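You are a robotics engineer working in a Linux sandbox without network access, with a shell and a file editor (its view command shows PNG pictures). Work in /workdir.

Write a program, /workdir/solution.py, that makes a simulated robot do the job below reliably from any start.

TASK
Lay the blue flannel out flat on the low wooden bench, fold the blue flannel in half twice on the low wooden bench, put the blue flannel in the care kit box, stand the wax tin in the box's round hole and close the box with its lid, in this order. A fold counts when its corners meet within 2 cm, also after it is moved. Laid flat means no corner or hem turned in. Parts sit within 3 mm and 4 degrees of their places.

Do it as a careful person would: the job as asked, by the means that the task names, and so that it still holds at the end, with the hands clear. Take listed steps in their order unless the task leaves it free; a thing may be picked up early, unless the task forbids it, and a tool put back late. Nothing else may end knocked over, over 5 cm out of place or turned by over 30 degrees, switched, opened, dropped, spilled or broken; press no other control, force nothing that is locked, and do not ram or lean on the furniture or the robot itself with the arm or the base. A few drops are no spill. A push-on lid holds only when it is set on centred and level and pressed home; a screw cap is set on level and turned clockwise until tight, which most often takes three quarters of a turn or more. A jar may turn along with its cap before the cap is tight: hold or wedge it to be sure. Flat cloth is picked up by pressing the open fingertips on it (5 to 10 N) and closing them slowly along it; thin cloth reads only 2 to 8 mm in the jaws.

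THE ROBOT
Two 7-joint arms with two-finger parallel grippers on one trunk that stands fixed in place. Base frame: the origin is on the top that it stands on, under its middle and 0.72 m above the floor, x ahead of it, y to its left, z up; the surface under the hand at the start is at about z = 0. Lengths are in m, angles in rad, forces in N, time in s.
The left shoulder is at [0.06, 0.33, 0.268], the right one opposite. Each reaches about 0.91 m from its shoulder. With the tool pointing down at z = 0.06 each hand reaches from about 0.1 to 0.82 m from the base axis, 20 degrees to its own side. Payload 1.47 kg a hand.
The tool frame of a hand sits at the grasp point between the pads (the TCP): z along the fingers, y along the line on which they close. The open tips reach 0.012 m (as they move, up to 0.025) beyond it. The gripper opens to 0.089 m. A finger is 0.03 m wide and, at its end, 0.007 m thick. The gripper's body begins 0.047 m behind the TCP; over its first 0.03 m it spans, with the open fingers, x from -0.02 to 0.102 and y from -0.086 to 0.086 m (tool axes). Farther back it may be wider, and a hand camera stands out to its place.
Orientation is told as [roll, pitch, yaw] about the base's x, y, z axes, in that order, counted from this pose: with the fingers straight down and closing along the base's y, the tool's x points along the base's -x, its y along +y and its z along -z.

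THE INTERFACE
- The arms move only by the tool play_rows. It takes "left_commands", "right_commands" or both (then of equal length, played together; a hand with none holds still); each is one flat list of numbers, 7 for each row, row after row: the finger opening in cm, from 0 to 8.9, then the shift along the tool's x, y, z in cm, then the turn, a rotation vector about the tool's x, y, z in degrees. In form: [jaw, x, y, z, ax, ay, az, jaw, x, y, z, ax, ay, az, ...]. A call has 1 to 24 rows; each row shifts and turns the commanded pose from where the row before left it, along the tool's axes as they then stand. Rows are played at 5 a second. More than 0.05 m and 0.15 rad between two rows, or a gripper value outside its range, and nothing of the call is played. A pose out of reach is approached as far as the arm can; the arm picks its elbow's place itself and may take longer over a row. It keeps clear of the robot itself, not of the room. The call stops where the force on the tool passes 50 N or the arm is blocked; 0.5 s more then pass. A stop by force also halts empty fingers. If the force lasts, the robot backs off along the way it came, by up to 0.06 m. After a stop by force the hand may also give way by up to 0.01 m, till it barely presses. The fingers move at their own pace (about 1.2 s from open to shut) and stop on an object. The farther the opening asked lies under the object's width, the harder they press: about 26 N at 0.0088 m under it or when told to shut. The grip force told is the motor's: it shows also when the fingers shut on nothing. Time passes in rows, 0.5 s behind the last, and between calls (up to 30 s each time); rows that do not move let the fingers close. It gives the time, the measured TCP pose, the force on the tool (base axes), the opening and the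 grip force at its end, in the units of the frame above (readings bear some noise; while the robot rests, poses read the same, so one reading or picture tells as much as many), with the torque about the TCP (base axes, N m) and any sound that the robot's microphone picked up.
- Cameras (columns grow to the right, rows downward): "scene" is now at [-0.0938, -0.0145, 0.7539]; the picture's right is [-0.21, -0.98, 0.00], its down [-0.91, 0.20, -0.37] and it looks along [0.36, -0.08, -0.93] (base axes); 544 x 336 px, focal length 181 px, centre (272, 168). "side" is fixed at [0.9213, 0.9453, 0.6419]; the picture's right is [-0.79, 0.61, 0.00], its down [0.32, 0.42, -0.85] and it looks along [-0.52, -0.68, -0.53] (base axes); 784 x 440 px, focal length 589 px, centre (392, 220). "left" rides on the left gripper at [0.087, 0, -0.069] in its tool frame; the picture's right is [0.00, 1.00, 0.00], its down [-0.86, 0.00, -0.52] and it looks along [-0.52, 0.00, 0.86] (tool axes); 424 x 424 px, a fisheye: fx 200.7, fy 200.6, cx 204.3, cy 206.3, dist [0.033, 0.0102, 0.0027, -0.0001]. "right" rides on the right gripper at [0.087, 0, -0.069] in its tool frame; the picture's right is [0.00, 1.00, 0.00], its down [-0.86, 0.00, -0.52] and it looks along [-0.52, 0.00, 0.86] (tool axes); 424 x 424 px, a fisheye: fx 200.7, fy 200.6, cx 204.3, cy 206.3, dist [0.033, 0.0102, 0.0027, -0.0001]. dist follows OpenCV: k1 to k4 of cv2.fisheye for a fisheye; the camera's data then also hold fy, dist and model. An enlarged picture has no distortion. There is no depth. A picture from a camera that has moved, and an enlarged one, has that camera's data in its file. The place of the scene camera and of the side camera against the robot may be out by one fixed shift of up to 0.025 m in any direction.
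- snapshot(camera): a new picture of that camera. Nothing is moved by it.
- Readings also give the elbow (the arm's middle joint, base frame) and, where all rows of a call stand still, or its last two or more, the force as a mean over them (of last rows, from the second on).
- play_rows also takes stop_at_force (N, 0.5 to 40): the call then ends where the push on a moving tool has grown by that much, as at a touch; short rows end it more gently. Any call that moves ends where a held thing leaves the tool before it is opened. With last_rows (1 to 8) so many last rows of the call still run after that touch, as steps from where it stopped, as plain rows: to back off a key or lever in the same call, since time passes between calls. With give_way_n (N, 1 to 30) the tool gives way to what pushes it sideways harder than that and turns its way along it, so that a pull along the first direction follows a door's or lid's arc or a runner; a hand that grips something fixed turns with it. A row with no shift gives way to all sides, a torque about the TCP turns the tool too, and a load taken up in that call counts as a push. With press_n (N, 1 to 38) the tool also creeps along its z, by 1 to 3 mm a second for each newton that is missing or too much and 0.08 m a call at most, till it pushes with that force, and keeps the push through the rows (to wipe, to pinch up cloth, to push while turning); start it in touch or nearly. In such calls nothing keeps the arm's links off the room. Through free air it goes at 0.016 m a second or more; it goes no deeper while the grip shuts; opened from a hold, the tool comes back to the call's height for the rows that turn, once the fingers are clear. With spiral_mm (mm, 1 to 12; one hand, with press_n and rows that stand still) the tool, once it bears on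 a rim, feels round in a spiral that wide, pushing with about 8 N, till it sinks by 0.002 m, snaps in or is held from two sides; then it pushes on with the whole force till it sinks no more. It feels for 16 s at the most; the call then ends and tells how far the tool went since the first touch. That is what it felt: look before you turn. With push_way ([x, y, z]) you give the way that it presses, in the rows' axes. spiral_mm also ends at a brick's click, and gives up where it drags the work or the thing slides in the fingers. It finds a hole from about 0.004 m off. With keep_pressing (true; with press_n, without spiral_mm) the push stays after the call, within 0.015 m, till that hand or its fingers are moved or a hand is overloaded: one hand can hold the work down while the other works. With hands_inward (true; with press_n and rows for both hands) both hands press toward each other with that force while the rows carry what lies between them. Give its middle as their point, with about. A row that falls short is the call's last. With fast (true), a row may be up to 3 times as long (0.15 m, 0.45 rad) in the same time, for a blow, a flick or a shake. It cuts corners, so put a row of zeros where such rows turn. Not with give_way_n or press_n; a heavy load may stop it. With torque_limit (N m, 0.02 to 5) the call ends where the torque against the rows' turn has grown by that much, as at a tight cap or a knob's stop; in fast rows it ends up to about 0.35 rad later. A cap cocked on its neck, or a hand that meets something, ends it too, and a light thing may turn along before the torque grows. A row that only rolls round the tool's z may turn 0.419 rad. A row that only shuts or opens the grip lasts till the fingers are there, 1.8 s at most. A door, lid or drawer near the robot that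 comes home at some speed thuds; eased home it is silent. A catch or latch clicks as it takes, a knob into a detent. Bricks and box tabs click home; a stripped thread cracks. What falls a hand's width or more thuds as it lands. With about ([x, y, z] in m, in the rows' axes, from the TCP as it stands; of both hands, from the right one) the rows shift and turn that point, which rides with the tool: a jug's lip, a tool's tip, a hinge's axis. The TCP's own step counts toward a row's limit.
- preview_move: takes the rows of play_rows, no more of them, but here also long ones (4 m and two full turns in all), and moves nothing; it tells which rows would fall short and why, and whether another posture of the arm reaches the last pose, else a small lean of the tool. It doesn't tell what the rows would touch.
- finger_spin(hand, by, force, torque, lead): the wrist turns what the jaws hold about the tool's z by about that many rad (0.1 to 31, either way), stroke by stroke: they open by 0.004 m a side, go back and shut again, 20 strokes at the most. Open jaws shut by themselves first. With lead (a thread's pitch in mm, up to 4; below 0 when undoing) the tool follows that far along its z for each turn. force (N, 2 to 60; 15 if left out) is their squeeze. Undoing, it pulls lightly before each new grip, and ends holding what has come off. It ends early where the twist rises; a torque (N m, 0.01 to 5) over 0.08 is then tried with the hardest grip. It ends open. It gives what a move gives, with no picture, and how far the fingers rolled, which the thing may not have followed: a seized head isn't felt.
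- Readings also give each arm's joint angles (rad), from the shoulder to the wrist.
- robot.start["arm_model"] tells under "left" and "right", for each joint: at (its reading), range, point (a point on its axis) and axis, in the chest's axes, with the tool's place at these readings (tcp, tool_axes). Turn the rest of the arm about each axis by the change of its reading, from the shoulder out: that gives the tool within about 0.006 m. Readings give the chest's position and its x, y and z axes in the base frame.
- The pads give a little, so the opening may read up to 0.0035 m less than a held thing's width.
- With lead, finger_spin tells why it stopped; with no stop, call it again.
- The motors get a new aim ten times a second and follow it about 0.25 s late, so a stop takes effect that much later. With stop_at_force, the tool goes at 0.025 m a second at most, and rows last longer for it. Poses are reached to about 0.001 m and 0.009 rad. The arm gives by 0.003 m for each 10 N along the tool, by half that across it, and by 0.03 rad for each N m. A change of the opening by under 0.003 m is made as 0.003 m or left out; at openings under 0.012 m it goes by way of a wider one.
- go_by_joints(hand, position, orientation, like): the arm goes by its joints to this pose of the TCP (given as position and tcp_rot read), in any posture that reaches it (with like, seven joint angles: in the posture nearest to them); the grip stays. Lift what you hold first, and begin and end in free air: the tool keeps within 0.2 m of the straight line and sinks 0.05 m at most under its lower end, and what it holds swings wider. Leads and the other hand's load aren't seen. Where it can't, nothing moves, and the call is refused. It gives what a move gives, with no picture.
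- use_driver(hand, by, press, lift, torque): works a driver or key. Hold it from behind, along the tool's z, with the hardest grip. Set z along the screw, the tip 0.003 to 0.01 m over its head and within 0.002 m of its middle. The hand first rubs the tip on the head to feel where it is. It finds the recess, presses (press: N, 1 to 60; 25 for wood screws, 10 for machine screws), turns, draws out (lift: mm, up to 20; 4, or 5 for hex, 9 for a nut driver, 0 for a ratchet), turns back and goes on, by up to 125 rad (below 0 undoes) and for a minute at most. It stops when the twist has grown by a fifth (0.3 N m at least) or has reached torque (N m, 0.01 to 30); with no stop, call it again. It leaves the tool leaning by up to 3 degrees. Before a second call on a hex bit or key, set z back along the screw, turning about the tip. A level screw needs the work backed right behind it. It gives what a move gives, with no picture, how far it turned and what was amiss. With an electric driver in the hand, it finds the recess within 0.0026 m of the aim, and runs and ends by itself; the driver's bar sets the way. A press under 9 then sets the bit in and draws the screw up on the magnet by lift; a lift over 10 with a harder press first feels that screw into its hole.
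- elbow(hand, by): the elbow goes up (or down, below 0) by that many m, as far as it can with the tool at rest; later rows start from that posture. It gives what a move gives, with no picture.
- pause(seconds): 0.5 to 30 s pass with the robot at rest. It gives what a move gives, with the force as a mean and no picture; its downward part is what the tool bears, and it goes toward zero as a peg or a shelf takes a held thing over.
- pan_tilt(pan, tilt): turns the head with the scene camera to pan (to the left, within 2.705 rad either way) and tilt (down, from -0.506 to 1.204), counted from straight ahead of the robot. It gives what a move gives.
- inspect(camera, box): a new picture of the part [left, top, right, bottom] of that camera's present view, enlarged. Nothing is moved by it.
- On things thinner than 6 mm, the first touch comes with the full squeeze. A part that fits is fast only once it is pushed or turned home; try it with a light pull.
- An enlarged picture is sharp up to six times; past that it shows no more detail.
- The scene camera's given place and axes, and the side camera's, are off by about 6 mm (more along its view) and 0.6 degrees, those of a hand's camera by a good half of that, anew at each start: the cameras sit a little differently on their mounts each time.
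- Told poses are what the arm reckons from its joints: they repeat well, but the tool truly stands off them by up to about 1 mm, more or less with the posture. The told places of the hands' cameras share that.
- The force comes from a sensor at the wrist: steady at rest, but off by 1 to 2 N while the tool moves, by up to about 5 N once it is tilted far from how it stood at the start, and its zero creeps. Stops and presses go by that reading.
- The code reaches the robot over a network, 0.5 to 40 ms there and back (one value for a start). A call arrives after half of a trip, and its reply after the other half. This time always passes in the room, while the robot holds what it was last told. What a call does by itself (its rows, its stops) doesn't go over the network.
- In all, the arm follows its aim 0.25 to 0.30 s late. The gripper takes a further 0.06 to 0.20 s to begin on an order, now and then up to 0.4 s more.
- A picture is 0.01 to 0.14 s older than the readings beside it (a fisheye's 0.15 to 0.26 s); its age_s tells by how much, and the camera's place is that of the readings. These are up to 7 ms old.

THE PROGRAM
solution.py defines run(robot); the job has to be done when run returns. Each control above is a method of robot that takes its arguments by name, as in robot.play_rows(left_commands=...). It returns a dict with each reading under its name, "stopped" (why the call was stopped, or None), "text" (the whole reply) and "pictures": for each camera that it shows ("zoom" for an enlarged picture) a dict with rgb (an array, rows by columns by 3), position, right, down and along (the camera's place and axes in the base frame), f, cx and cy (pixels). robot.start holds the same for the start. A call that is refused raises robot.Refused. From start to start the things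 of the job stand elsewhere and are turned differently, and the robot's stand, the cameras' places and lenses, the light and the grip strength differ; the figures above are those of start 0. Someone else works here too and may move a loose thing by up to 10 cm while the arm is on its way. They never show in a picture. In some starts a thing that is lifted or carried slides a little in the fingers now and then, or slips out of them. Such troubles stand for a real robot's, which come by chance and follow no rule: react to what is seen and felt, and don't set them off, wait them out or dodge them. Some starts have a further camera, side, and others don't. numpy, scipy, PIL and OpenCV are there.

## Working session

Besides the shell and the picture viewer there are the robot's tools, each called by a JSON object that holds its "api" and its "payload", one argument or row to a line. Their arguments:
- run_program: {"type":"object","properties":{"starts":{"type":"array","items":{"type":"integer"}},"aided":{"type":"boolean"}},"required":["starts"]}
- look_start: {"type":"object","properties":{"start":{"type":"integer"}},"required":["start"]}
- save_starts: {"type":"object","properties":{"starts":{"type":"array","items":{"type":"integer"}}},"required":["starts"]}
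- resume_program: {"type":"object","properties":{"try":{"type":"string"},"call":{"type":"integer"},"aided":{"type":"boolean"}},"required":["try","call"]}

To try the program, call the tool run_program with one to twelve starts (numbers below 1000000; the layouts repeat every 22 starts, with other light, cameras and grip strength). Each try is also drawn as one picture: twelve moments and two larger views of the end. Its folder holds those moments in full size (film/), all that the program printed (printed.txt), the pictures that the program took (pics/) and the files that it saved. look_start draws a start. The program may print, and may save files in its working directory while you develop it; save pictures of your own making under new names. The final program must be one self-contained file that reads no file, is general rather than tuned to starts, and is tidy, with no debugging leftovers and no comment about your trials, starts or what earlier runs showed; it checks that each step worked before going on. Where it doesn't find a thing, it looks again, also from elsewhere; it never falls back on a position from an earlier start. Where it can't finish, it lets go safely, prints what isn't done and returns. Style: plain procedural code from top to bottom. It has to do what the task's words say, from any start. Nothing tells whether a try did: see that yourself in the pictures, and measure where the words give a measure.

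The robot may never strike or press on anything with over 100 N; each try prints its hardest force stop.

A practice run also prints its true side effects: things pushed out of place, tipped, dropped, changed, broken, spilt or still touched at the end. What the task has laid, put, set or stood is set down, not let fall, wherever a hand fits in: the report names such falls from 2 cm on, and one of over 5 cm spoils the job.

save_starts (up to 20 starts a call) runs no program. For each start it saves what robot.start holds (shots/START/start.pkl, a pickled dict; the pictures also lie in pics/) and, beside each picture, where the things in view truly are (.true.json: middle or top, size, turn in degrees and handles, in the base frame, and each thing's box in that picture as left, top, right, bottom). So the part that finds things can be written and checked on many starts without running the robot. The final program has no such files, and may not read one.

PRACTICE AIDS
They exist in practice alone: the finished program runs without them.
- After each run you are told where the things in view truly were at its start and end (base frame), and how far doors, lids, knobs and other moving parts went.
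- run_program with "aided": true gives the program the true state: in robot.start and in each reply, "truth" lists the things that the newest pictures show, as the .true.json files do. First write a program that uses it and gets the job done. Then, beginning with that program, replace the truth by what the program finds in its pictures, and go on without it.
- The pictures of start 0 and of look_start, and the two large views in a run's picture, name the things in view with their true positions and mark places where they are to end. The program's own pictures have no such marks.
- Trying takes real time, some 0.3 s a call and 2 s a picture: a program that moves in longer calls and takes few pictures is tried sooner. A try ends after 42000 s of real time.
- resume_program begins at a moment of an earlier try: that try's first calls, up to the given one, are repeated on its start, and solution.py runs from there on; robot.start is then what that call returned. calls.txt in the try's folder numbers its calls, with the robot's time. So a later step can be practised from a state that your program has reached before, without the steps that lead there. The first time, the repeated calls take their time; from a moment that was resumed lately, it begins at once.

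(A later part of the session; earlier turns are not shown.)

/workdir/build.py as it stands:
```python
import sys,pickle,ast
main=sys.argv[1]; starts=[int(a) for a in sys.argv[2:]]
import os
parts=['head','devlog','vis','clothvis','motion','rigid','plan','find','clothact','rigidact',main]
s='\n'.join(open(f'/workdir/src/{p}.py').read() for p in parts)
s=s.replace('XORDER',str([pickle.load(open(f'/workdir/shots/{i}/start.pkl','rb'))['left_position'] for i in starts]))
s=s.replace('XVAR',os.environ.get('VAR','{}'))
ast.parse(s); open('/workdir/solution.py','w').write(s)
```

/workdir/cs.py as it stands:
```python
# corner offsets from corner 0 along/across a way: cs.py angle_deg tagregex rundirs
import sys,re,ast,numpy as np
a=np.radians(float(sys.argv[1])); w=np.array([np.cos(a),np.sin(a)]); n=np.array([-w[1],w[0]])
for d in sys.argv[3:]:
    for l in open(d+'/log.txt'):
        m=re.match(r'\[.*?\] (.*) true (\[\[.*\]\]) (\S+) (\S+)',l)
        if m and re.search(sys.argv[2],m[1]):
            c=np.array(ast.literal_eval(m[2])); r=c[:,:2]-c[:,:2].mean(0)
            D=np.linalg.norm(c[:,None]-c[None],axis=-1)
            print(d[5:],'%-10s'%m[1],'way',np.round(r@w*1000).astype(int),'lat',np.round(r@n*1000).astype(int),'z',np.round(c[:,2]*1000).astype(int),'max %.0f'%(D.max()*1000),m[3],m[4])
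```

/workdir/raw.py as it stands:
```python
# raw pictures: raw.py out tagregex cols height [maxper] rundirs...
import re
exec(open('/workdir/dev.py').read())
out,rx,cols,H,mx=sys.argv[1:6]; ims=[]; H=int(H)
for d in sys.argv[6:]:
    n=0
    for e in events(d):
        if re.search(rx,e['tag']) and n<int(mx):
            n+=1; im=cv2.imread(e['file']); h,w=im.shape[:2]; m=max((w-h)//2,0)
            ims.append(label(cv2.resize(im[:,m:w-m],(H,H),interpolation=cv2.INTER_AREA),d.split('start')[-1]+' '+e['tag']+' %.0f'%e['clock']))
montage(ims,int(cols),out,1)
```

```bash
cd /workdir && cat src/clothact.py src/l2.py
```

```text
# ---------------------------------------------------------------- handling the flannel

def must(stopped):
    if stopped:
        raise Trouble(stopped)


def holds(hand):
    return width(hand) > 0.0008


def come_down(grips):
    """From above onto the flannel, ready to stop at anything hard."""
    must(move({hand: changed(g, z=0.05) for hand, g in grips.items()}, jaw_step=0.02))
    must(move(grips, step=0.01, stop_at_force=12))


def squeeze(tracks, press):
    """Presses the open fingertips on the cloth and shuts them along it."""
    come_down({hand: track[0] for hand, track in tracks.items()})
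    play({hand: track[:1] * 2 + track for hand, track in tracks.items()}, press_n=press)
    for _ in range(2):
        if min(ROBOT[hand + "_grasp_force"] for hand in tracks) < 15:
            call("pause", seconds=0.6)
    for hand in tracks:
        show("pinched", hand)
    STAT.append("/".join("%s%.1f" % (hand[0], width(hand) * 1000) for hand in tracks))


def pinch(grips, press=7):
    squeeze({hand: list(np.linspace(g, changed(g, jaw=0), 5)) for hand, g in grips.items()}, press)


def scoop(hand, grip, inward, press=7):
    """One finger holds the layers down while the other pushes their edge up against it."""
    jaws = list(np.arange(grip[6], 0.0125, -0.005)) + [0.0, 0.0]
    shut = [0.0] + [grip[6] - max(jaw, 0.007) for jaw in jaws[:-1]]
    squeeze({hand: [changed(grip, xy=grip[:2] + inward * by / 2, jaw=jaw) for jaw, by in zip(jaws, shut)]}, press)


def let_go(hands, opening=0.035, way=(0.0, 0.0), press=0):
    """Opens the fingers and draws the hands up. With a press, the opening fingers flatten what they held."""
    ends = {hand: changed(measured(hand), jaw=opening) for hand in hands}
    if press:
        play({hand: [measured(hand)] * 3 + list(np.linspace(measured(hand), p, 4)[1:]) for hand, p in ends.items()}, press_n=press)
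    else:
        move(ends, rest=1)
    move({hand: [changed(p, xy=p[:2] + 0.5 * np.asarray(way), z=max(p[2], 0.035)), leaned(hand, changed(p, xy=p[:2] + way, z=0.1, toward=(0, 0)))]
          for hand, p in ends.items()}, step=[0.015, 0.04])


def corner_grip(tip, yaw, opening, inset):
    """The grip across a corner's diagonal, or along its hem if that is known, with the hand turned about this way."""
    if "hem" in tip:
        inward = left_of(tip["hem"]) * np.sign(cross(tip["hem"], tip["inward"]))
        point, along = tip["point"] + 0.013 * tip["hem"] + (inset + V["hem"]) * inward, tip["hem"]
    else:
        point, along = tip["point"] + inset * tip["inward"], tip["inward"]
    return pose(point, 0.007, yaw + wrap(angle_of(along) - yaw, np.pi), opening)


def see_tip(hand, tip):
    """Looks at a corner again, with the camera of the hand that is to take it."""
    TAG[0] = "again"
    travel({hand: best_turn(hand, look_pose(tip["point"], 0.22, measured(hand)[3], ahead=0.05, jaw=0.04), 2 * np.pi)}, rest=2)
    pic = picture(hand)
    if not MOUNT[hand].any():
        calibrate(hand, ROBOT["bench pictures"] + [pic], tip["point"])
    TAG[0] = "tip"
    view = cloth_view(enlarged(pic, np.c_[rectangle(tip["point"], 0, (0.12, 0.12)), [0] * 4]), tip["point"], 0.1)
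    found = tips_of(view) if view else []
    c = np.array(truth("blue flannel")["own_corners"][tip["k"]])
    near = min(found, key=lambda t: np.linalg.norm(t["point"] - c[:2])) if found else None
    log("again", hand, "was", tip["point"], "true", c, near)
    return dict(tip, point=c[:2], inward=near["inward"] if near and np.linalg.norm(near["point"] - c[:2]) < 0.015 else tip["inward"])


def take_corner(hand, tip, yaw, look_first):
    for k, (opening, inset) in enumerate(((0.04, 0.016), (0.05, 0.02), (0.06, 0.026))):
        if k or look_first:
            tip = see_tip(hand, tip)
        grip = corner_grip(tip, yaw, opening, inset)
        travel({hand: changed(grip, z=0.1)})
        pinch({hand: grip})
        if 0.0018 < width(hand) < 0.008:
            return
        let_go([hand], opening, press=3)
    raise Trouble("the %s hand caught no corner" % hand)


def spread_plan(tips, body, first):
    """The paths of both hands from two neighbouring corners till the flannel lies at the work place; None if there are none."""
    left, right = (tips[hand]["point"] for hand in HANDS)
    across, apart = unit(left - right), np.linalg.norm(left - right)
    trailing = 1 if cross(across, body - (left + right) / 2) > 0 else -1
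    centre, along = work_place(trailing)
    back = trailing * left_of(along)
    line = centre - back * (SIDE / 2 - 0.012)
    start = line + back * (SIDE + 0.03)
    paths = {}
    for hand, sign in zip(HANDS, (1, -1)):
        grip = corner_grip(tips[hand], 0, 0.04, 0.016)
        yaw = angle_of(tips[hand].get("hem", tips[hand]["inward"]))
        grip = changed(grip, yaw=yaw)
        splay = 0 if "hem" in tips[hand] else np.pi / 4
        end_yaw = yaw + wrap(angle_of(-sign * across) - yaw) + wrap(angle_of(along) - angle_of(across)) - sign * trailing * splay
        held = changed(grip, xy=grip[:2] + max(0.24 - apart, 0) * sign * across * (hand == first), z=0.06, jaw=0)
        taking = [grip, held, held] if hand == first else [changed(grip, z=0.6), changed(grip, z=0.1), grip]
        paths[hand] = taking + [changed(held, xy=held[:2] - sign * across * 0.01, z=0.12), pose(start + sign * along * 0.11, SIDE + 0.015, end_yaw, 0),
                                pose(line + sign * along * 0.125, 0.01, end_yaw, 0)]
    paths = best_turns(paths)
    return paths and {"paths": paths, "centre": centre, "along": along, "back": back, "start": start, "line": line}


def pull_taut(tops, middle, along):
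    """Moves the hands apart till the hem between them pulls; returns half their distance."""
    pulls = []
    for half in np.arange(0.114, 0.15, 0.004):
        move({hand: leaned(hand, changed(tops[hand], xy=middle + sign * along * half)) for hand, sign in zip(HANDS, (1, -1))})
        pulls.append((np.array(ROBOT["right_wrist_force"]) - ROBOT["left_wrist_force"])[:2] @ along / 2)
        if pulls[-1] > V["taut"] or not all(map(holds, HANDS)):
            break
    log("span", 2 * half, np.round(pulls, 2))
    STAT.append("span%.0f" % (2000 * half))
    return half - 0.002 * (pulls[-1] > 2)


def spread(tips, first, plan):
    """Takes the flannel by two corners, pulls its hem straight and lays it out."""
    paths, along, back = plan["paths"], plan["along"], plan["back"]
    second = HANDS[first == "left"]
    travel({first: changed(paths[first][0], z=0.1), second: parked(second, paths[second][1])})
    take_corner(first, tips[first], paths[first][0][3], False)
    pulled = np.linalg.norm((paths[first][1] - paths[first][0])[:2]) > 0.001
    if pulled:
        must(move({first: [changed(measured(first), z=0.03), paths[first][1]]}, step=0.02))
    take_corner(second, tips[second], paths[second][1][3], pulled)
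    ends = {hand: measured(hand) for hand in HANDS}
    middle = (ends["left"][:2] + ends["right"][:2]) / 2
    apart = np.linalg.norm(ends["left"][:2] - ends["right"][:2])
    must(move({hand: changed(p, xy=middle + (p[:2] - middle) * min(apart - 0.015, 0.24) / apart, z=0.12) for hand, p in ends.items()}, step=0.025))
    if not all(map(holds, HANDS)):
        raise Trouble("a corner slipped out of the fingers")
    tops = {hand: paths[hand][4] for hand in HANDS}
    move({hand: leaned(hand, top) for hand, top in tops.items()})
    half = pull_taut(tops, plan["start"], along)
    spy("taut", np.r_[plan["start"], 0.2], 0.32)
    down = {hand: [leaned(hand, changed(tops[hand], xy=plan["line"] + back * behind + sign * along * half, z=z))
                   for behind, z in ((SIDE - 0.02, SIDE - 0.02), (0.035, 0.02), (0, 0.007))] for hand, sign in zip(HANDS, (1, -1))}
    if move(down, step=0.03):
        must(move({hand: path[-1] for hand, path in down.items()}, step=0.03))
    let_go(HANDS, 0.04, -0.01 * back, press=3)
    AT["flannel"] = AT["work"] = plan["centre"]


def draw_out(tip, anchor):
    """Drags the flannel by one corner over the free bench, till all of it is clear of the anchor."""
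    grip = corner_grip(tip, angle_of(tip["inward"]), 0.04, 0.016)
    ends = anchor + 0.37 * heading(np.radians(np.arange(0, 360, 5))).T
    room = np.minimum(clearance(ends[:, None] + rectangle((0, 0), 0, (0.14, 0.14))), reach_room("left", ends))
    end = ends[(np.minimum(room, 0.03) - 0.05 * np.linalg.norm(ends - grip[:2], axis=1)).argmax()]
    way = unit(end - anchor)
    yaw = grip[3] + wrap(angle_of(-way) - grip[3])
    path = best_turn("left", [grip, changed(grip, z=0.05, jaw=0), pose(end, 0.04, yaw, 0), pose(end - 0.01 * way, 0.008, yaw, 0)])
    log("draw out", path, room.max())
    travel({"left": changed(path[0], z=0.1), "right": parked("right", measured("right"))})
    take_corner("left", tip, path[0][3], False)
    must(move({"left": path[1:]}, step=0.025))
    let_go(["left"], 0.04, 0.01 * way, press=3)
    AT["flannel"] = end - 0.15 * way


def smooth(corners, pair):
    """Strokes two corners outward under the shut fingertips."""
    pair = max((pair, pair[::-1]), key=lambda p: pair_room(corners[p[0]], corners[p[1]]))
    paths = {}
    for hand, k in zip(HANDS, pair):
        out = unit(corners[k] - corners.mean(0))
        strokes = [pose(corners[k] + s * out, 0.007, angle_of(out) + np.pi / 2, 0) for s in np.arange(-0.014, 0.014, 0.003)]
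        strokes = [p for p in strokes if finger_room(p) > 0.002]
        if strokes:
            paths[hand] = [strokes[0], strokes[-1]]
    paths = best_turns(paths) if len(paths) == 2 else {hand: best_turn(hand, path) for hand, path in paths.items()}
    if paths:
        travel({hand: changed(paths[hand][0], z=0.08) if hand in paths else parked(hand, measured(hand)) for hand in HANDS})
        come_down({hand: path[0] for hand, path in paths.items()})
        play({hand: [path[0]] * 4 + list(np.linspace(path[0], path[1], 6)[1:]) for hand, path in paths.items()}, press_n=4)
        move({hand: changed(measured(hand), z=0.1) for hand in paths})


def tipped(p, way, angle):
    """The pose with the wrist tipped along way about the fingertips."""
    return pose_of(p[:3], Rot.from_rotvec(np.r_[left_of(way) * angle, 0]).as_matrix() @ tool_axes(p), p[3], p[6])


def laying(p, way, floor, lean):
    """The path on which the halves that hang from the fingers are laid out along way, to end at the pose p."""
    steps = ((0.205, 0.161, 0.0), (0.131, 0.121, 0.3), (0.03, 0.02, 1.0), (0.0, 0.009, 1.0))
    return [tipped(changed(p, xy=p[:2] - behind * way, z=z + floor, jaw=0), way, part * lean) for behind, z, part in steps]


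def leave_crease(hands, way):
    """Opens the fingers backward and draws the hands away forward, so that the crease lies down."""
    paths = {}
    for hand in hands:
        p = changed(measured(hand), jaw=0.016)
        closing = tool_axes(p)[:, 1]
        p[:3] -= V["back"] * closing * np.sign(closing[:2] @ way)
        away = changed(p, xy=p[:2] + V["iron"] * way, z=p[2] + V["rise"])
        paths[hand] = [p, away, changed(away, z=0.1)]
    move({hand: path[0] for hand, path in paths.items()}, rest=2)
    move({hand: path[1:] for hand, path in paths.items()}, step=[0.008, 0.03])


def carried(p, pivot, to, turn):
    """A pose after the flannel has been turned about the pivot and brought with it to another place."""
    spin = Rot.from_euler("z", turn).as_matrix()[:2, :2]
    return np.r_[to + spin @ (p[:2] - pivot), p[2], p[3] + turn, spin @ p[4:6], p[6]]


def fold(grips, middle, way, floor, lean, tag):
    """Pinches the flannel on the line of the fold, lifts it till both halves hang, and lays them down together around middle."""
    pivot, across = (grips["left"][:2] + grips["right"][:2]) / 2, grips["left"][:2] - grips["right"][:2]
    turn = wrap(angle_of(left_of(way)) - angle_of(across), np.pi)
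    paths = {}
    for hand, grip in grips.items():
        down = laying(carried(grip, pivot, middle + way * (SIDE / 4 - 0.008), turn), way, floor, lean)
        top = changed(grip, z=down[0][2], jaw=0)
        paths[hand] = [grip, top, carried(top, pivot, (pivot + middle - 0.155 * way) / 2, turn / 2)] + down
    paths = best_turns(paths)
    if paths is None:
        raise Trouble("the hands have no room to fold")
    log(tag, "paths", paths, way_gap(paths["left"], paths["right"]))
    travel({hand: changed(path[0], z=0.1) for hand, path in paths.items()})
    pinch({hand: path[0] for hand, path in paths.items()}, V[tag + "press"])
    spy(tag + " pinched", np.r_[pivot, 0.02], 0.17)
    if not all(map(holds, HANDS)):
        raise Trouble("the fingers caught nothing")
    must(move({hand: path[1:4] for hand, path in paths.items()}, step=0.025, rest=2))
    show("lifted")
    spy(tag + " top", np.mean([path[3][:3] for path in paths.values()], 0) - [0, 0, 0.08], 0.2)
    must(move({hand: path[4:] for hand, path in paths.items()}, step=0.02))
    spy(tag + " landed", np.r_[middle, 0.01], 0.18)
    leave_crease(HANDS, way)
    AT["flannel"] = middle


def fold_first(corners):
    """Folds the flannel so that the lower half stands out a little, for the second fold to take hold of. Returns the way
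    from the open hems to the crease."""
    mids = (corners + np.roll(corners, -1, 0)) / 2
    k = max(range(4), key=lambda k: pair_room(mids[k], mids[k - 2]))
    along = unit(mids[k] - mids[k - 2])
    middle, way, side = strip_place(along)
    behind = -V["bias1"] * side * left_of(along)
    fold({hand: pose(mid + behind - sign * 0.012 * along, 0.007, angle_of(along), 0.045)
          for hand, mid, sign in zip(HANDS, (mids[k], mids[k - 2]), (1, -1))}, middle, way, 0.0, V["tip1"], "f1")
    return way


def edge_toward(view, corners, out):
    """The middle of the side of the folded flannel that faces about this way, on its very edge, and the side's normal."""
    sides = np.roll(corners, -1, 0) - corners
    k = cross(out, sides / np.linalg.norm(sides, axis=1)[:, None]).argmax()
    mid, out = corners[k] + sides[k] / 2, -left_of(unit(sides[k]))
    d = view["outline"] - mid
    near = (np.abs(cross(out, d)) < 0.02) & (np.abs(d @ out) < 0.04)
    return mid + out * np.median(d[near] @ out), out


def stroke(paths, press):
    """Slides shut fingertips over the flannel, from the first pose of each path to the second."""
    travel({hand: changed(paths[hand][0], z=0.08) if hand in paths else parked(hand) for hand in HANDS})
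    come_down({hand: path[0] for hand, path in paths.items()})
    play({hand: [path[0]] * 4 + list(np.linspace(path[0], path[1], 6)[1:]) + [path[1]] for hand, path in paths.items()}, press_n=press)
    spy("stroked", np.r_[np.mean([path[1][:2] for path in paths.values()], 0), 0.01], 0.17)
    move({hand: changed(measured(hand), z=0.08) for hand in paths})


def bare_hem(view, crease_way):
    """Slides the upper layer a little toward the crease, which bares the lower layer's hem."""
    hem, out = edge_toward(view, corners_of(view), -crease_way)
    stroke({"left": best_turn("left", [pose(hem - k * out, 0.007, angle_of(out) + np.pi / 2, 0) for k in (V["stroke at"], V["stroke at"] + V["stroke"])])}, 3)


def fold_second(view, crease_way):
    """Folds the doubled flannel. The hands lean outward, so that the pads' outer corners bear on the crease and on the lower hem."""
    corners = corners_of(view)
    crease, hem = (edge_toward(view, corners, sign * crease_way)[0] for sign in (1, -1))
    middle = (crease + hem) / 2
    ends = sorted([(crease, V["crease in"]), (hem, V["hem in"])], key=lambda end: -end[0][1])
    across = unit(ends[0][0] - ends[1][0])
    way = -left_of(across)
    log("second", crease, hem, way)
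    grips = {hand: pose(edge - sign * (0.0132 + inset) * across - V["bias2"] * way, 0.0105, angle_of(-sign * across), V["open2"], V["lean2"] * sign * across)
             for hand, (edge, inset), sign in zip(HANDS, ends, (1, -1))}
    fold(grips, middle - V["pull2"] * way, way, V["floor2"], V["tip2"], "f2")
    return way


def into_box(view, crease_way, first_way):
    """Takes the folded flannel by its last crease and lays it on the felt."""
    corners = corners_of(view)
    crease, out = edge_toward(view, corners, crease_way)
    aside = left_of(out) * -np.sign(left_of(out) @ first_way)
    forward = -V["dir"] * left_of(heading(AT["box"][2]))
    point, hang = crease + V["shift"] * aside, V["hang3"]
    end = AT["box"][:2] + forward * (0.035 * V["dir"] + V["end"]) + V["shift"] * left_of(forward) * (left_of(out) @ aside)
    if V["mode"] == "diamond":
        point, out = corners[(corners @ (out - aside)).argmax()], unit(out - aside)
        diagonal = unit(forward - heading(AT["box"][2]))
        end, forward = AT["box"][:2] + 0.035 * forward + V["end"] * diagonal, diagonal
    grip = pose(point - (V["inside"] - 0.01) / 2 * out, 0.01, angle_of(out) + np.pi / 2, V["inside"] + 0.01, V["lean3"] * out)
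    held = changed(grip, xy=point - (V["inside"] - 0.004) * out, jaw=0, toward=(0, 0))
    if V["mode"] == "flute":
        grip = pose(point - 0.017 * out, 0.013, angle_of(out), 0.05, 0.2 * out)
        held = changed(grip, jaw=0, toward=(0, 0))
    options = []
    for turn in wrap(angle_of(forward) - angle_of(out)) + 2 * np.pi * np.arange(-1, 2):
        down = [changed(held, xy=end - behind * forward, z=z, yaw=grip[3] + turn, toward=lean * forward) for behind, z, lean in V["lay"]]
        top = max(hang + 0.065, down[0][2])
        up = [changed(held, z=0.03), changed(held, xy=held[:2] - 0.4 * hang * out, z=hang - 0.02), changed(held, xy=held[:2] - 0.4 * hang * out, z=top)]
        path = best_turn("left", [grip] + [leaned("left", p) if V["dir"] > 0 else p for p in up + [changed(down[0], z=top)] + down])
        options.append((30 * min(wrist_room("left", path), 0.3) - abs(turn), turn, path))
    path = max(options)[2]
    travel({"left": changed(path[0], z=0.1), "right": parked("right")})
    if V["mode"] == "flute":
        pinch({"left": path[0]}, V["press3"])
    else:
        scoop("left", path[0], -out, V["press3"])
    spy("scooped", np.r_[point - 0.04 * out, 0.02], 0.12)
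    if not holds("left"):
        raise Trouble("the fingers caught nothing")
    must(move({"left": path[1:5]}, step=[0.02, 0.02, 0.03, 0.03], turn=0.12, rest=2))
    show("over box", "left")
    spy("over box", path[4][:3] - [0, 0, 0.08], 0.2)
    must(move({"left": path[5:]}, step=0.02))
    spy("in box", np.r_[end - 0.05 * forward, 0.03], 0.18)
    leave_crease(["left"], forward)
    AT["flannel"] = end - 0.05 * forward
    spin = Rot.from_euler("z", angle_of(forward) - angle_of(out)).as_matrix()[:2, :2]
    return spin @ crease_way, spin @ first_way

def free_hands():
    for hand in HANDS:
        if JAW[hand] == 0 and holds(hand):
            move({hand: changed(measured(hand), z=0.008)}, step=0.02, stop_at_force=6)
    let_go(HANDS, 0.05)

def run(robot):
    ROBOT.update(robot.start, robot=robot)
    JAW.update({h: width(h) for h in HANDS})
    MOUNT.update(left=np.array([0.0007, 0, -0.0018, 0.0017, 0.0031, -0.0021]), right=np.array([-0.0024, -0.002, -0.0096, -0.0003, 0.004, -0.002]))
    AT.update(box=np.array([0.686, 0.254, np.pi / 4, RIM, 0, 0]), lid=np.array([0.208, -0.213, np.pi / 4, LID_TOP, 0, 0]), tin=np.array([0.12, -0.018, 0, TIN_TOP, 0, 0]), flannel=np.array([0.429, 0.087]))
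    V.update({"f1press": 7, "f2press": 7, "bias1": 0.0057, "bias2": 0.0025, "crease in": 0.004, "hem in": 0.001, "open2": 0.045, "lean2": 0.22, "inside": 0.035, "lean3": 0.07, "end": 0.045, "press3": 8})
    SIDECAM["side"] = {k: np.array(v) for k, v in {'position': [1.352, 0.3699, 0.5947], 'right': [-0.126, 0.992, 0.0], 'down': [0.4617, 0.0586, -0.8851], 'along': [-0.8781, -0.1115, -0.4654], 'f': 604.4, 'cx': 392.0, 'cy': 220.0}.items()}
    if type(robot).__name__ == "Mock": SIDECAM.clear()
    if type(robot).__name__ == "Mock": robot.cloth = rectangle(AT["flannel"], 0.72, (0.295, 0.295)); robot.box[:2] = AT["box"][:2]
    try:
        way = np.array([-0.3315, 0.9434]); AT["flannel"] = np.array([0.4, 0.08])
        V.update({"stroke at": 0.02, "stroke": 0, "hem in": -0.002, "lean2": 0.25, "inside": 0.042, "bias2": 0.0, "pull2": 0.04, "floor2": 0.003, "tip2": 0.7, "back": 0.004, "iron": 0.025, "rise": 0.006,
                  "mode": "scoop", "shift": 0.03, "hang3": 0.14, "end": 0.055, "dir": -1, "lay": ((0.19, 0.175, 0.6), (0.15, 0.15, 0.6), (0.04, 0.045, 0.5), (0, 0.015, 0.5))})
        V.update(XVAR)
        if type(robot).__name__ == "Mock": robot.cloth = rectangle(AT["flannel"], 0.33, (0.295, 0.148))
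        view = see_closely(0.33, "fold1"); cloth_stat("fold1")
        if V["stroke"]:
            bare_hem(view, way)
            view = see_closely(0.33, "bared"); cloth_stat("bared"); log(corners_of(view), way)
        second = fold_second(view, way)
        view = see_closely(0.25, "fold2"); d, o = cloth_stat("fold2"); log(corners_of(view), way)
        if d[-1] < 0.03 or type(robot).__name__ == "Mock":
            V.update(iron=0.02, rise=0.025)
            into_box(view, second, way)
            see_closely(0.27, "boxed"); cloth_stat("boxed")
    except Trouble as e:
        STAT.append(str(e)[:100]); log(traceback.format_exc())
        free_hands()
    print(*STAT, "real", round(time.time() - T0))
```

{"api": "resume_program", "payload": {
  "try": "010_start18",
  "call": 133,
  "aided": true
}}

```text
start 18: the program ran to its end; ended at 270 s after 22 calls; force stops 0; side effects: none; picture: runs/018_start18/film.png
truly, at the start (base frame, m): blue flannel middle [0.408, 0.036, 0.02], its own corners [[0.391, -0.051, 0.009], [0.468, 0.023, 0.003], [0.429, 0.147, 0.001], [0.32, -0.008, 0.003]], 30% lying open; low wooden bench top [0.297, 0.17, 0.0], turned 45.0 degrees; care kit box inside top [0.711, 0.23, 0.005], turned 45.0 degrees; red wax tin middle [0.12, -0.018, 0.016], turned 53.0 degrees; maple box lid middle [0.208, -0.213, 0.018], turned -135.0 degrees
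truly, at the end (base frame, m): blue flannel middle [0.354, 0.081, 0.007], its own corners [[0.315, -0.015, 0.002], [0.335, -0.009, 0.001], [0.276, 0.015, 0.001], [0.272, 0.018, 0.002]], 29% lying open; low wooden bench top [0.297, 0.17, 0.0], turned 45.0 degrees; care kit box inside top [0.711, 0.23, 0.005], turned 45.0 degrees; red wax tin middle [0.12, -0.018, 0.016], turned 53.0 degrees; maple box lid middle [0.208, -0.213, 0.018], turned -135.0 degrees; care kit box middle [0.686, 0.254, 0.022], turned 45.0 degrees
fold1[  5   9 292 296 298 302] o0.52 z14
 l3.7/r2.8 fold2[ 5 21 49 54 64 69] o0.29 z29
 real 297
```

```bash
cd /workdir && ls runs | tail -3; N=$(ls -d runs/* | tail -1); python3 raw.py /tmp/a.png "fold2 zoom|boxed zoom|f2|scoop|box$" 4 380 20 $N; python3 cs.py 19 "fold" $N; python3 cs.py 135 boxed $N
```

```text
016_start18
017_start18
018_start18
018_start18 fold1      way [-150  145  152 -147] lat [-2 -3  2  2] z [1 7 2 1] max 302 0.52 0.014
018_start18 fold2      way [  9  30 -18 -21] lat [-21 -22  20  24] z [2 1 1 2] max 69 0.29 0.029
```

View /tmp/a.png

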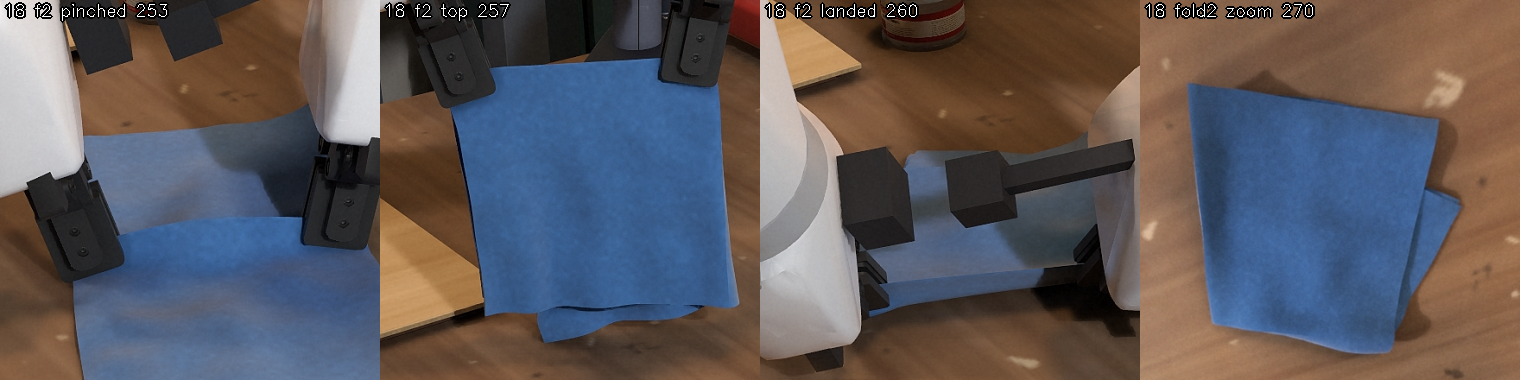

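```bash
cd /workdir && VAR='{"stroke":0.014,"hem in":0.001}' python3 build.py l2
```

```text
(no output)
```

{"api": "resume_program", "payload": {
  "try": "010_start18",
  "call": 133,
  "aided": true
}}

```text
start 18: the program ran to its end; ended at 281 s after 32 calls; force stops 0; side effects: none; picture: runs/019_start18/film.png
truly, at the start (base frame, m): blue flannel middle [0.408, 0.036, 0.02], its own corners [[0.391, -0.051, 0.009], [0.468, 0.023, 0.003], [0.429, 0.147, 0.001], [0.32, -0.008, 0.003]], 30% lying open; low wooden bench top [0.297, 0.17, 0.0], turned 45.0 degrees; care kit box inside top [0.711, 0.23, 0.005], turned 45.0 degrees; red wax tin middle [0.12, -0.018, 0.016], turned 53.0 degrees; maple box lid middle [0.208, -0.213, 0.018], turned -135.0 degrees
truly, at the end (base frame, m): blue flannel middle [0.35, 0.083, 0.007], its own corners [[0.314, -0.014, 0.002], [0.324, -0.009, 0.001], [0.27, 0.019, 0.002], [0.269, 0.023, 0.006]], 30% lying open; low wooden bench top [0.297, 0.17, 0.0], turned 45.0 degrees; care kit box inside top [0.711, 0.23, 0.005], turned 45.0 degrees; red wax tin middle [0.12, -0.018, 0.016], turned 53.0 degrees; maple box lid middle [0.208, -0.213, 0.018], turned -135.0 degrees; care kit box middle [0.686, 0.254, 0.022], turned 45.0 degrees
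fold1[  5   9 292 296 298 302] o0.52 z14
 bared[  5   8 289 292 294 298] o0.51 z12
 l4.0/r2.8 fold2[ 6 11 55 58 61 64] o0.30 z29
 real 436
```

```bash
cd /workdir && N=$(ls -d runs/* | tail -1); python3 raw.py /tmp/a.png "bared zoom|fold2 zoom|boxed zoom|f2|scoop|box$" 5 330 20 $N; python3 cs.py 19 "fold|bared" $N; python3 cs.py 135 boxed $N
```

```text
019_start18 fold1      way [-150  145  152 -147] lat [-2 -3  2  2] z [1 7 2 1] max 302 0.52 0.014
019_start18 bared      way [-148  144  149 -145] lat [-2 -1  2  2] z [1 7 2 1] max 298 0.51 0.012
019_start18 fold2      way [ 13  24 -18 -18] lat [-24 -23  21  25] z [2 1 2 6] max 64 0.3 0.029
```

View /tmp/a.png

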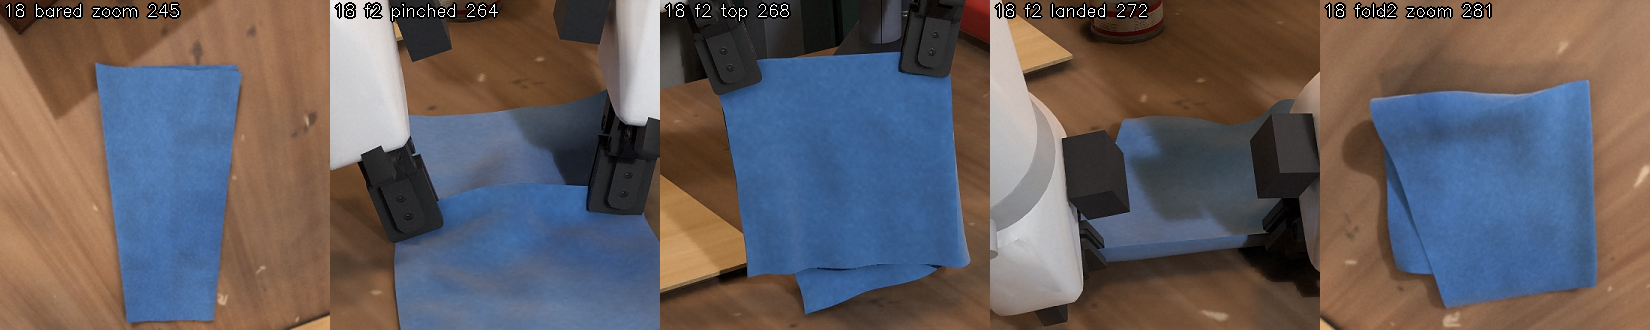

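```bash
cd /workdir && for r in 009 010 011 012 018 019; do echo == $r; grep -E "fold1 true|bared true|stroked true|second|pinched|lifted|fold2 true" runs/${r}_*/log.txt | cut -c1-250; done
```

```text
== 009
== 010
[ 212.6   126] pinched left [ 0.5364  0.1749  0.0011 -2.419  -0.0054 -0.0075  0.    ] F [0.4, 0.7, 5.7] w 0.0028 9.5 q [0.323, 0.422, -0.009, 2.129, 0.01, 0.581, 1.028]
[ 212.6   126] pinched right [ 0.3288 -0.0041  0.0017 -2.421   0.005  -0.0102  0.    ] F [-0.9, 1.1, 6.9] w 0.0028 8.3 q [0.749, 0.232, 0.127, 2.435, -0.075, 0.469, 0.218]
[ 212.6   127] f1 pinched true [[0.401, -0.11, 0.001], [0.626, 0.082, 0.003], [0.459, 0.285, 0.001], [0.234, 0.089, 0.005]] 0.023 0.89
[ 217.2   169] lifted left [ 0.58   -0.0234  0.1594 -2.812   0.0044  0.0089  0.    ] F [-0.3, 0.4, -0.6] w 0.0028 8.8 q [0.51, 0.599, 0.122, 1.339, -0.072, 1.22, 0.967]
[ 217.2   169] lifted right [ 0.32   -0.1124  0.1624 -2.813  -0.0057  0.0076  0.    ] F [-0.2, -0.3, 0.1] w 0.0028 8.2 q [0.604, -0.393, 0.087, 2.545, 0.038, 0.998, 0.335]
[ 230.8   270] fold1 true [[0.279, -0.033, 0.001], [0.559, 0.062, 0.007], [0.563, 0.069, 0.002], [0.281, -0.028, 0.001]] 0.52 0.014
[ 230.8   270] second [0.3717 0.1555] [0.4215 0.0138] [-0.9434 -0.3315]
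[ 250.6   470] pinched left [ 0.3825  0.137   0.0039 -1.2357 -0.2087 -0.0758  0.    ] F [-0.2, 0.1, 7.5] w 0.004 28.0 q [0.072, 0.073, 0.468, 2.719, 0.527, 0.211, 1.934]
[ 250.6   470] pinched right [ 0.4195  0.0308  0.0048 -4.3799  0.2165  0.0685  0.    ] F [0.2, 0.2, 5.3] w 0.0025 13.8 q [0.543, 0.412, 0.188, 2.18, 0.291, 0.487, 1.696]
[ 250.6   471] f2 pinched true [[0.297, -0.028, 0.001], [0.546, 0.06, 0.006], [0.551, 0.063, 0.002], [0.296, -0.024, 0.001]] 0.024 0.47
[ 254.6   520] lifted left [ 0.522   0.1939  0.1653 -1.2278 -0.2142 -0.0692  0.    ] F [0.5, -4.0, -0.9] w 0.004 28.2 q [-0.106, -0.003, 0.311, 2.196, 0.262, 0.853, 1.955]
[ 254.6   520] lifted right [ 0.5608  0.0826  0.1659 -4.3697  0.2059  0.0776  0.    ] F [-1.4, 3.5, 0.2] w 0.0025 13.8 q [0.524, 0.604, 0.126, 1.342, 0.155, 1.147, 1.792]
[ 267.3   615] fold2 true [[0.465, 0.027, 0.007], [0.481, 0.046, 0.002], [0.495, 0.088, 0.005], [0.491, 0.095, 0.001]] 0.3 0.029
[ 279.7   725] pinched left [ 0.3463  0.0667  0.0024 -4.3608  0.0181 -0.0754  0.    ] F [-1.9, -1.6, 7.0] w 0.004 10.2 q [0.871, 0.134, -0.106, 2.585, -0.133, 0.384, -0.332]
== 011
[ 231.6   253] fold1 true [[0.279, -0.033, 0.001], [0.559, 0.062, 0.007], [0.563, 0.069, 0.002], [0.281, -0.028, 0.001]] 0.52 0.014
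[ 239.6   308] stroked true [[0.284, -0.031, 0.001], [0.554, 0.063, 0.006], [0.559, 0.069, 0.002], [0.286, -0.026, 0.001]] 0.014 0.5
[ 244.6   334] bared true [[0.282, -0.032, 0.001], [0.557, 0.064, 0.007], [0.561, 0.07, 0.002], [0.284, -0.027, 0.001]] 0.51 0.012
[ 244.6   334] second [0.3706 0.1577] [0.4206 0.0182] [-0.9414 -0.3374]
[ 257.5   431] pinched left [ 0.3815  0.1398  0.0045 -1.2241 -0.2356 -0.0924  0.    ] F [-1.1, 0.7, 7.8] w 0.0037 27.7 q [0.047, 0.065, 0.503, 2.731, 0.688, 0.192, 1.798]
[ 257.5   431] pinched right [ 0.4213  0.0337  0.0067 -4.3678  0.2332  0.0785  0.    ] F [0.3, -0.9, 7.7] w 0.0059 22.4 q [0.525, 0.415, 0.201, 2.169, 0.316, 0.492, 1.656]
[ 257.5   432] f2 pinched true [[0.298, -0.024, 0.002], [0.542, 0.061, 0.006], [0.548, 0.065, 0.002], [0.297, -0.021, 0.001]] 0.025 0.46
[ 261.5   497] lifted left [ 0.5205  0.1969  0.1672 -1.225  -0.2399 -0.0864  0.    ] F [1.1, -3.3, -0.7] w 0.0037 28.1 q [-0.148, -0.024, 0.337, 2.222, 0.309, 0.836, 1.909]
[ 261.5   497] lifted right [ 0.5588  0.0856  0.1643 -4.3665  0.2375  0.0991  0.    ] F [-1.4, 2.8, 0.2] w 0.0043 17.8 q [0.504, 0.607, 0.14, 1.347, 0.188, 1.14, 1.768]
[ 275.5   602] fold2 true [[0.466, 0.036, 0.001], [0.475, 0.033, 0.009], [0.483, 0.042, 0.003], [0.481, 0.046, 0.001]] 0.27 0.023
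[ 288.5   721] pinched left [ 0.3512  0.0718  0.0024 -4.4021  0.0188 -0.0685  0.    ] F [-2.4, -0.9, 7.8] w 0.004 9.8 q [0.806, 0.136, -0.065, 2.581, -0.134, 0.391, -0.393]
== 012
[ 288.1   430] pinched left [ 0.3527  0.0721  0.0027 -4.4049  0.0139 -0.0669  0.    ] F [-0.4, -1.8, 6.0] w 0.0037 23.8 q [0.812, 0.136, -0.073, 2.581, -0.12, 0.389, -0.414]
== 018
[ 231.6     6] fold1 true [[0.279, -0.033, 0.001], [0.559, 0.062, 0.007], [0.563, 0.069, 0.002], [0.281, -0.028, 0.001]] 0.52 0.014
[ 231.6     6] second [0.3715 0.1555] [0.4211 0.0137] [0.944  0.3301]
[ 252.9   169] pinched left [ 0.3801  0.137   0.0044 -4.3743 -0.2345 -0.0897  0.    ] F [0.4, -0.2, 6.1] w 0.0037 19.2 q [0.023, 0.068, 0.536, 2.733, 0.668, 0.19, -1.328]
[ 252.9   169] pinched right [ 0.4187  0.0277  0.0047 -4.3774  0.2368  0.0803  0.    ] F [-0.6, -1.4, 7.5] w 0.0028 13.5 q [0.524, 0.407, 0.197, 2.192, 0.34, 0.482, 1.642]
[ 252.9   170] f2 pinched true [[0.298, -0.029, 0.001], [0.544, 0.062, 0.006], [0.556, 0.075, 0.002], [0.292, -0.025, 0.001]] 0.023 0.47
[ 256.9   210] lifted left [ 0.2062  0.0826  0.1628 -4.3747 -0.2372 -0.0791  0.    ] F [1.4, -3.7, -0.9] w 0.0037 18.8 q [0.349, -1.037, 0.611, 2.873, 0.733, 1.082, -0.798]
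[ 256.9   210] lifted right [ 0.2457 -0.031   0.1623 -4.3792  0.241   0.0834  0.    ] F [-1.3, 3.9, 0.1] w 0.0028 13.9 q [0.616, -0.482, 0.264, 2.644, 0.447, 0.883, 1.824]
[ 269.8   297] fold2 true [[0.315, -0.015, 0.002], [0.335, -0.009, 0.001], [0.276, 0.015, 0.001], [0.272, 0.018, 0.002]] 0.29 0.029
== 019
[ 231.6     5] fold1 true [[0.279, -0.033, 0.001], [0.559, 0.062, 0.007], [0.563, 0.069, 0.002], [0.281, -0.028, 0.001]] 0.52 0.014
[ 240.2    57] stroked true [[0.284, -0.031, 0.001], [0.554, 0.063, 0.006], [0.559, 0.069, 0.002], [0.285, -0.026, 0.001]] 0.014 0.5
[ 245.1    87] bared true [[0.281, -0.032, 0.001], [0.557, 0.064, 0.007], [0.561, 0.069, 0.002], [0.283, -0.027, 0.001]] 0.51 0.012
[ 245.1    87] second [0.3705 0.1575] [0.4202 0.0181] [0.9418 0.3361]
[ 264.1   273] pinched left [ 0.3792  0.139   0.0046 -1.2311 -0.2391 -0.0918  0.    ] F [-1.9, -1.6, 12.4] w 0.004 9.6 q [0.045, 0.061, 0.513, 2.737, 0.705, 0.19, 1.78]
[ 264.1   273] pinched right [ 0.4161  0.0347  0.0053 -4.3687  0.2365  0.0722  0.    ] F [-0.3, -0.8, 6.8] w 0.0028 10.6 q [0.525, 0.41, 0.211, 2.19, 0.321, 0.469, 1.662]
[ 264.1   274] f2 pinched true [[0.294, -0.023, 0.001], [0.543, 0.064, 0.005], [0.556, 0.078, 0.003], [0.291, -0.02, 0.001]] 0.025 0.47
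[ 268.1   327] lifted left [ 0.206   0.0824  0.1614 -1.2295 -0.2369 -0.08    0.    ] F [0.7, -2.8, -0.6] w 0.004 9.8 q [0.353, -1.035, 0.611, 2.878, 0.733, 1.077, 2.349]
[ 268.1   327] lifted right [ 0.2455 -0.028   0.1617 -4.3693  0.2369  0.0919  0.    ] F [-1.1, 2.5, -0.2] w 0.0028 10.4 q [0.604, -0.466, 0.278, 2.63, 0.45, 0.89, 1.815]
[ 280.8   436] fold2 true [[0.314, -0.014, 0.002], [0.324, -0.009, 0.001], [0.27, 0.019, 0.002], [0.269, 0.023, 0.006]] 0.3 0.029grep: runs/009_*/log.txt: No such file or directory
```

```bash
cd /workdir && ls runs; grep -n "fold\|V.update\|VARI" src/e5.py | head -40; sed -n 1,92p src/e6.py
```

```text
003_start4
004_start1
004_start20
004_start6
004_start9
005_start2
006_start0
006_start1
006_start10
006_start11
006_start12
006_start13
006_start2
006_start3
006_start4
006_start5
006_start7
006_start8
007_start0
007_start1
007_start10
007_start11
007_start12
007_start13
007_start2
007_start3
007_start4
007_start5
007_start7
007_start8
008_start0
008_start14
008_start15
008_start16
008_start17
008_start18
008_start19
008_start20
008_start21
008_start6
008_start7
008_start9
009_start18
010_start18
011_start18
012_start18
013_start18
014_start18
015_start18
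016_start18
017_start18
018_start18
019_start18
66:    V.update(pull=(0.24, 0.265)[k % 2], splay=0.78, rows=(4, 2)[k // 2 % 2], unpinch=(0, 3)[k // 6], first=[(0.03, 0.014), (0.04, 0.018), (0.05, 0.022)],
100:        at = fold({"left": mids[j] - 0.012 * along, "right": mids[j - 2] + 0.012 * along}, way, 0.045, V["lean"], 0.05, "f1")
101:        pic, view, c, d = look(at, 0.37, "fold1")
107:        at = fold(points, way2, V["two"][1], V["lean"], 0.05, "f2")
108:        pic, view, c, d = look(at, 0.25, "fold2")

ORDER = XORDER

def free_hands():
    for hand in HANDS:
        if JAW[hand] == 0 and holds(hand):
            move({hand: changed(measured(hand), z=0.008)}, step=0.02, stop_at_force=6)
    let_go(HANDS, 0.07)

def true_pair(view, used, hem):
    t = truth("blue flannel")
    found = tips_of(view)
    tips = []
    for k in range(4):
        c = np.array(t["own_corners"][k])
        near = min(found, key=lambda tip: np.linalg.norm(tip["point"] - c[:2]))
        off = np.linalg.norm(near["point"] - c[:2])
        cost = off * 100 * (off > 0.006) + max(abs(near["angle"] - 88) - 10, 0) / 15 + near["creased"] * 10 + 0.3 * (k in used)
        tips.append({"k": k, "cost": cost, "point": c[:2], "inward": near["inward"] if off < 0.015 else unit(view["centre"] - c[:2])})
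    log("costs", [round(t["cost"], 2) for t in tips])
    pairs = [(tips[k], tips[(k + d) % 4]) for k in range(4) for d in (1, -1)]
    pairs = [(2, 3)] if not used else [(a["k"], b["k"]) for a, b in sorted(pairs, key=lambda p: p[0]["cost"] + p[1]["cost"] - 3 * pair_room(p[0]["point"], p[1]["point"])) if pair_room(a["point"], b["point"]) > -0.01]
    for a, b in pairs:
        pair = {"left": dict(tips[a]), "right": dict(tips[b])}
        d = tips[b]["point"] - tips[a]["point"]
        if hem and np.linalg.norm(d) > 0.265:
            pair["left"]["hem"], pair["right"]["hem"] = unit(d), -unit(d)
        if used and min(finger_room(corner_grip(t, 0, 0.04, 0.016)) for t in pair.values()) < 0.002:
            continue
        first = "left" if not used or tips[a]["cost"] < tips[b]["cost"] else "right"
        plan = spread_plan(pair, view["centre"], first)
        if plan:
            STAT.append("pair%d%d%s" % (a, b, "h" * ("hem" in pair["left"])))
            return pair, first, plan
    raise Trouble("no pair")

def cloth_part(k):
    view = see_flannel(0.33, "heap")
    gaps = np.array([shapes_gap(p[None] + rectangle((0, 0), 0, (0.001, 0.001)), things()[1]) for p in view["outline"][::3]])
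    log("gap to lid", gaps.min())
    if gaps.min() < 0.012:
        STAT.append("draw")
        draw_out(true_pair(view, [], False)[0]["left"], view["outline"][::3][gaps.argmin()])
        locate("lid")
        view = see_flannel(0.39, "drawn")
        circle_flannel(view["outline"])
    used, good = [], 0
    for attempt in range(4):
        try:
            tips, first, plan = true_pair(view, used, attempt > 0)
            used = [tips[h]["k"] for h in HANDS]
            spread(tips, first, plan)
        except Trouble as e:
            STAT.append(str(e)[:60])
            free_hands()
        view = see_flannel(0.39, "flat")
        d, o = cloth_stat("flat")
        if attempt == 0 and V["twice"]:
            continue
        if d[0] > 0.24 and o > 0.85:
            c = corners_of(view)
            for pair in ((0, 2), (1, 3)) if V["diag"] else max([((0, 1), (2, 3)), ((1, 2), (3, 0))], key=lambda ps: min(max(pair_room(c[a], c[b]), pair_room(c[b], c[a])) for a, b in ps)):
                smooth(c, pair)
            view = see_flannel(0.39, "smooth")
            d, o = cloth_stat("smooth")
            if d[0] > 0.275:
                break
    else:
        raise Trouble("not flat")
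    fold_first(corners_of(view))
    view = see_flannel(0.37, "fold1"); cloth_stat("fold1")
    way = fold_second(corners_of(view))
    locate("box")
    view = see_flannel(0.25, "fold2"); cloth_stat("fold2")
    into_box(corners_of(view), way)
    see_flannel(0.27, "boxed"); cloth_stat("boxed")

def run(robot):
    ROBOT.update(robot.start, robot=robot)
    k = int(np.argmin(np.linalg.norm(np.array(ORDER) - robot.start["left_position"], axis=1)))
    V.update(hem=(0.0, 0.006, -0.004)[k % 3], taut=(0.7, 1.5)[k // 2 % 2], twice=k % 2 == 0, diag=k // 3 % 2, hang=0.136, open2=(0.05, 0.06)[k % 2], end=0.05, boxpress=(0, 3)[k // 2 % 2], strip=k % 2)
    log(k, V); print(k, *V.values())
    for part in (survey, lambda: cloth_part(k), stand_tin, close_box):
        try:
            part()
        except Trouble as e:
            STAT.append(str(e)[:100]); log(traceback.format_exc())
            free_hands()
        except Exception:
            log(traceback.format_exc()); STAT.append(traceback.format_exc()[-120:])
            free_hands()
    print(*STAT, "real", round(time.time() - T0))
```

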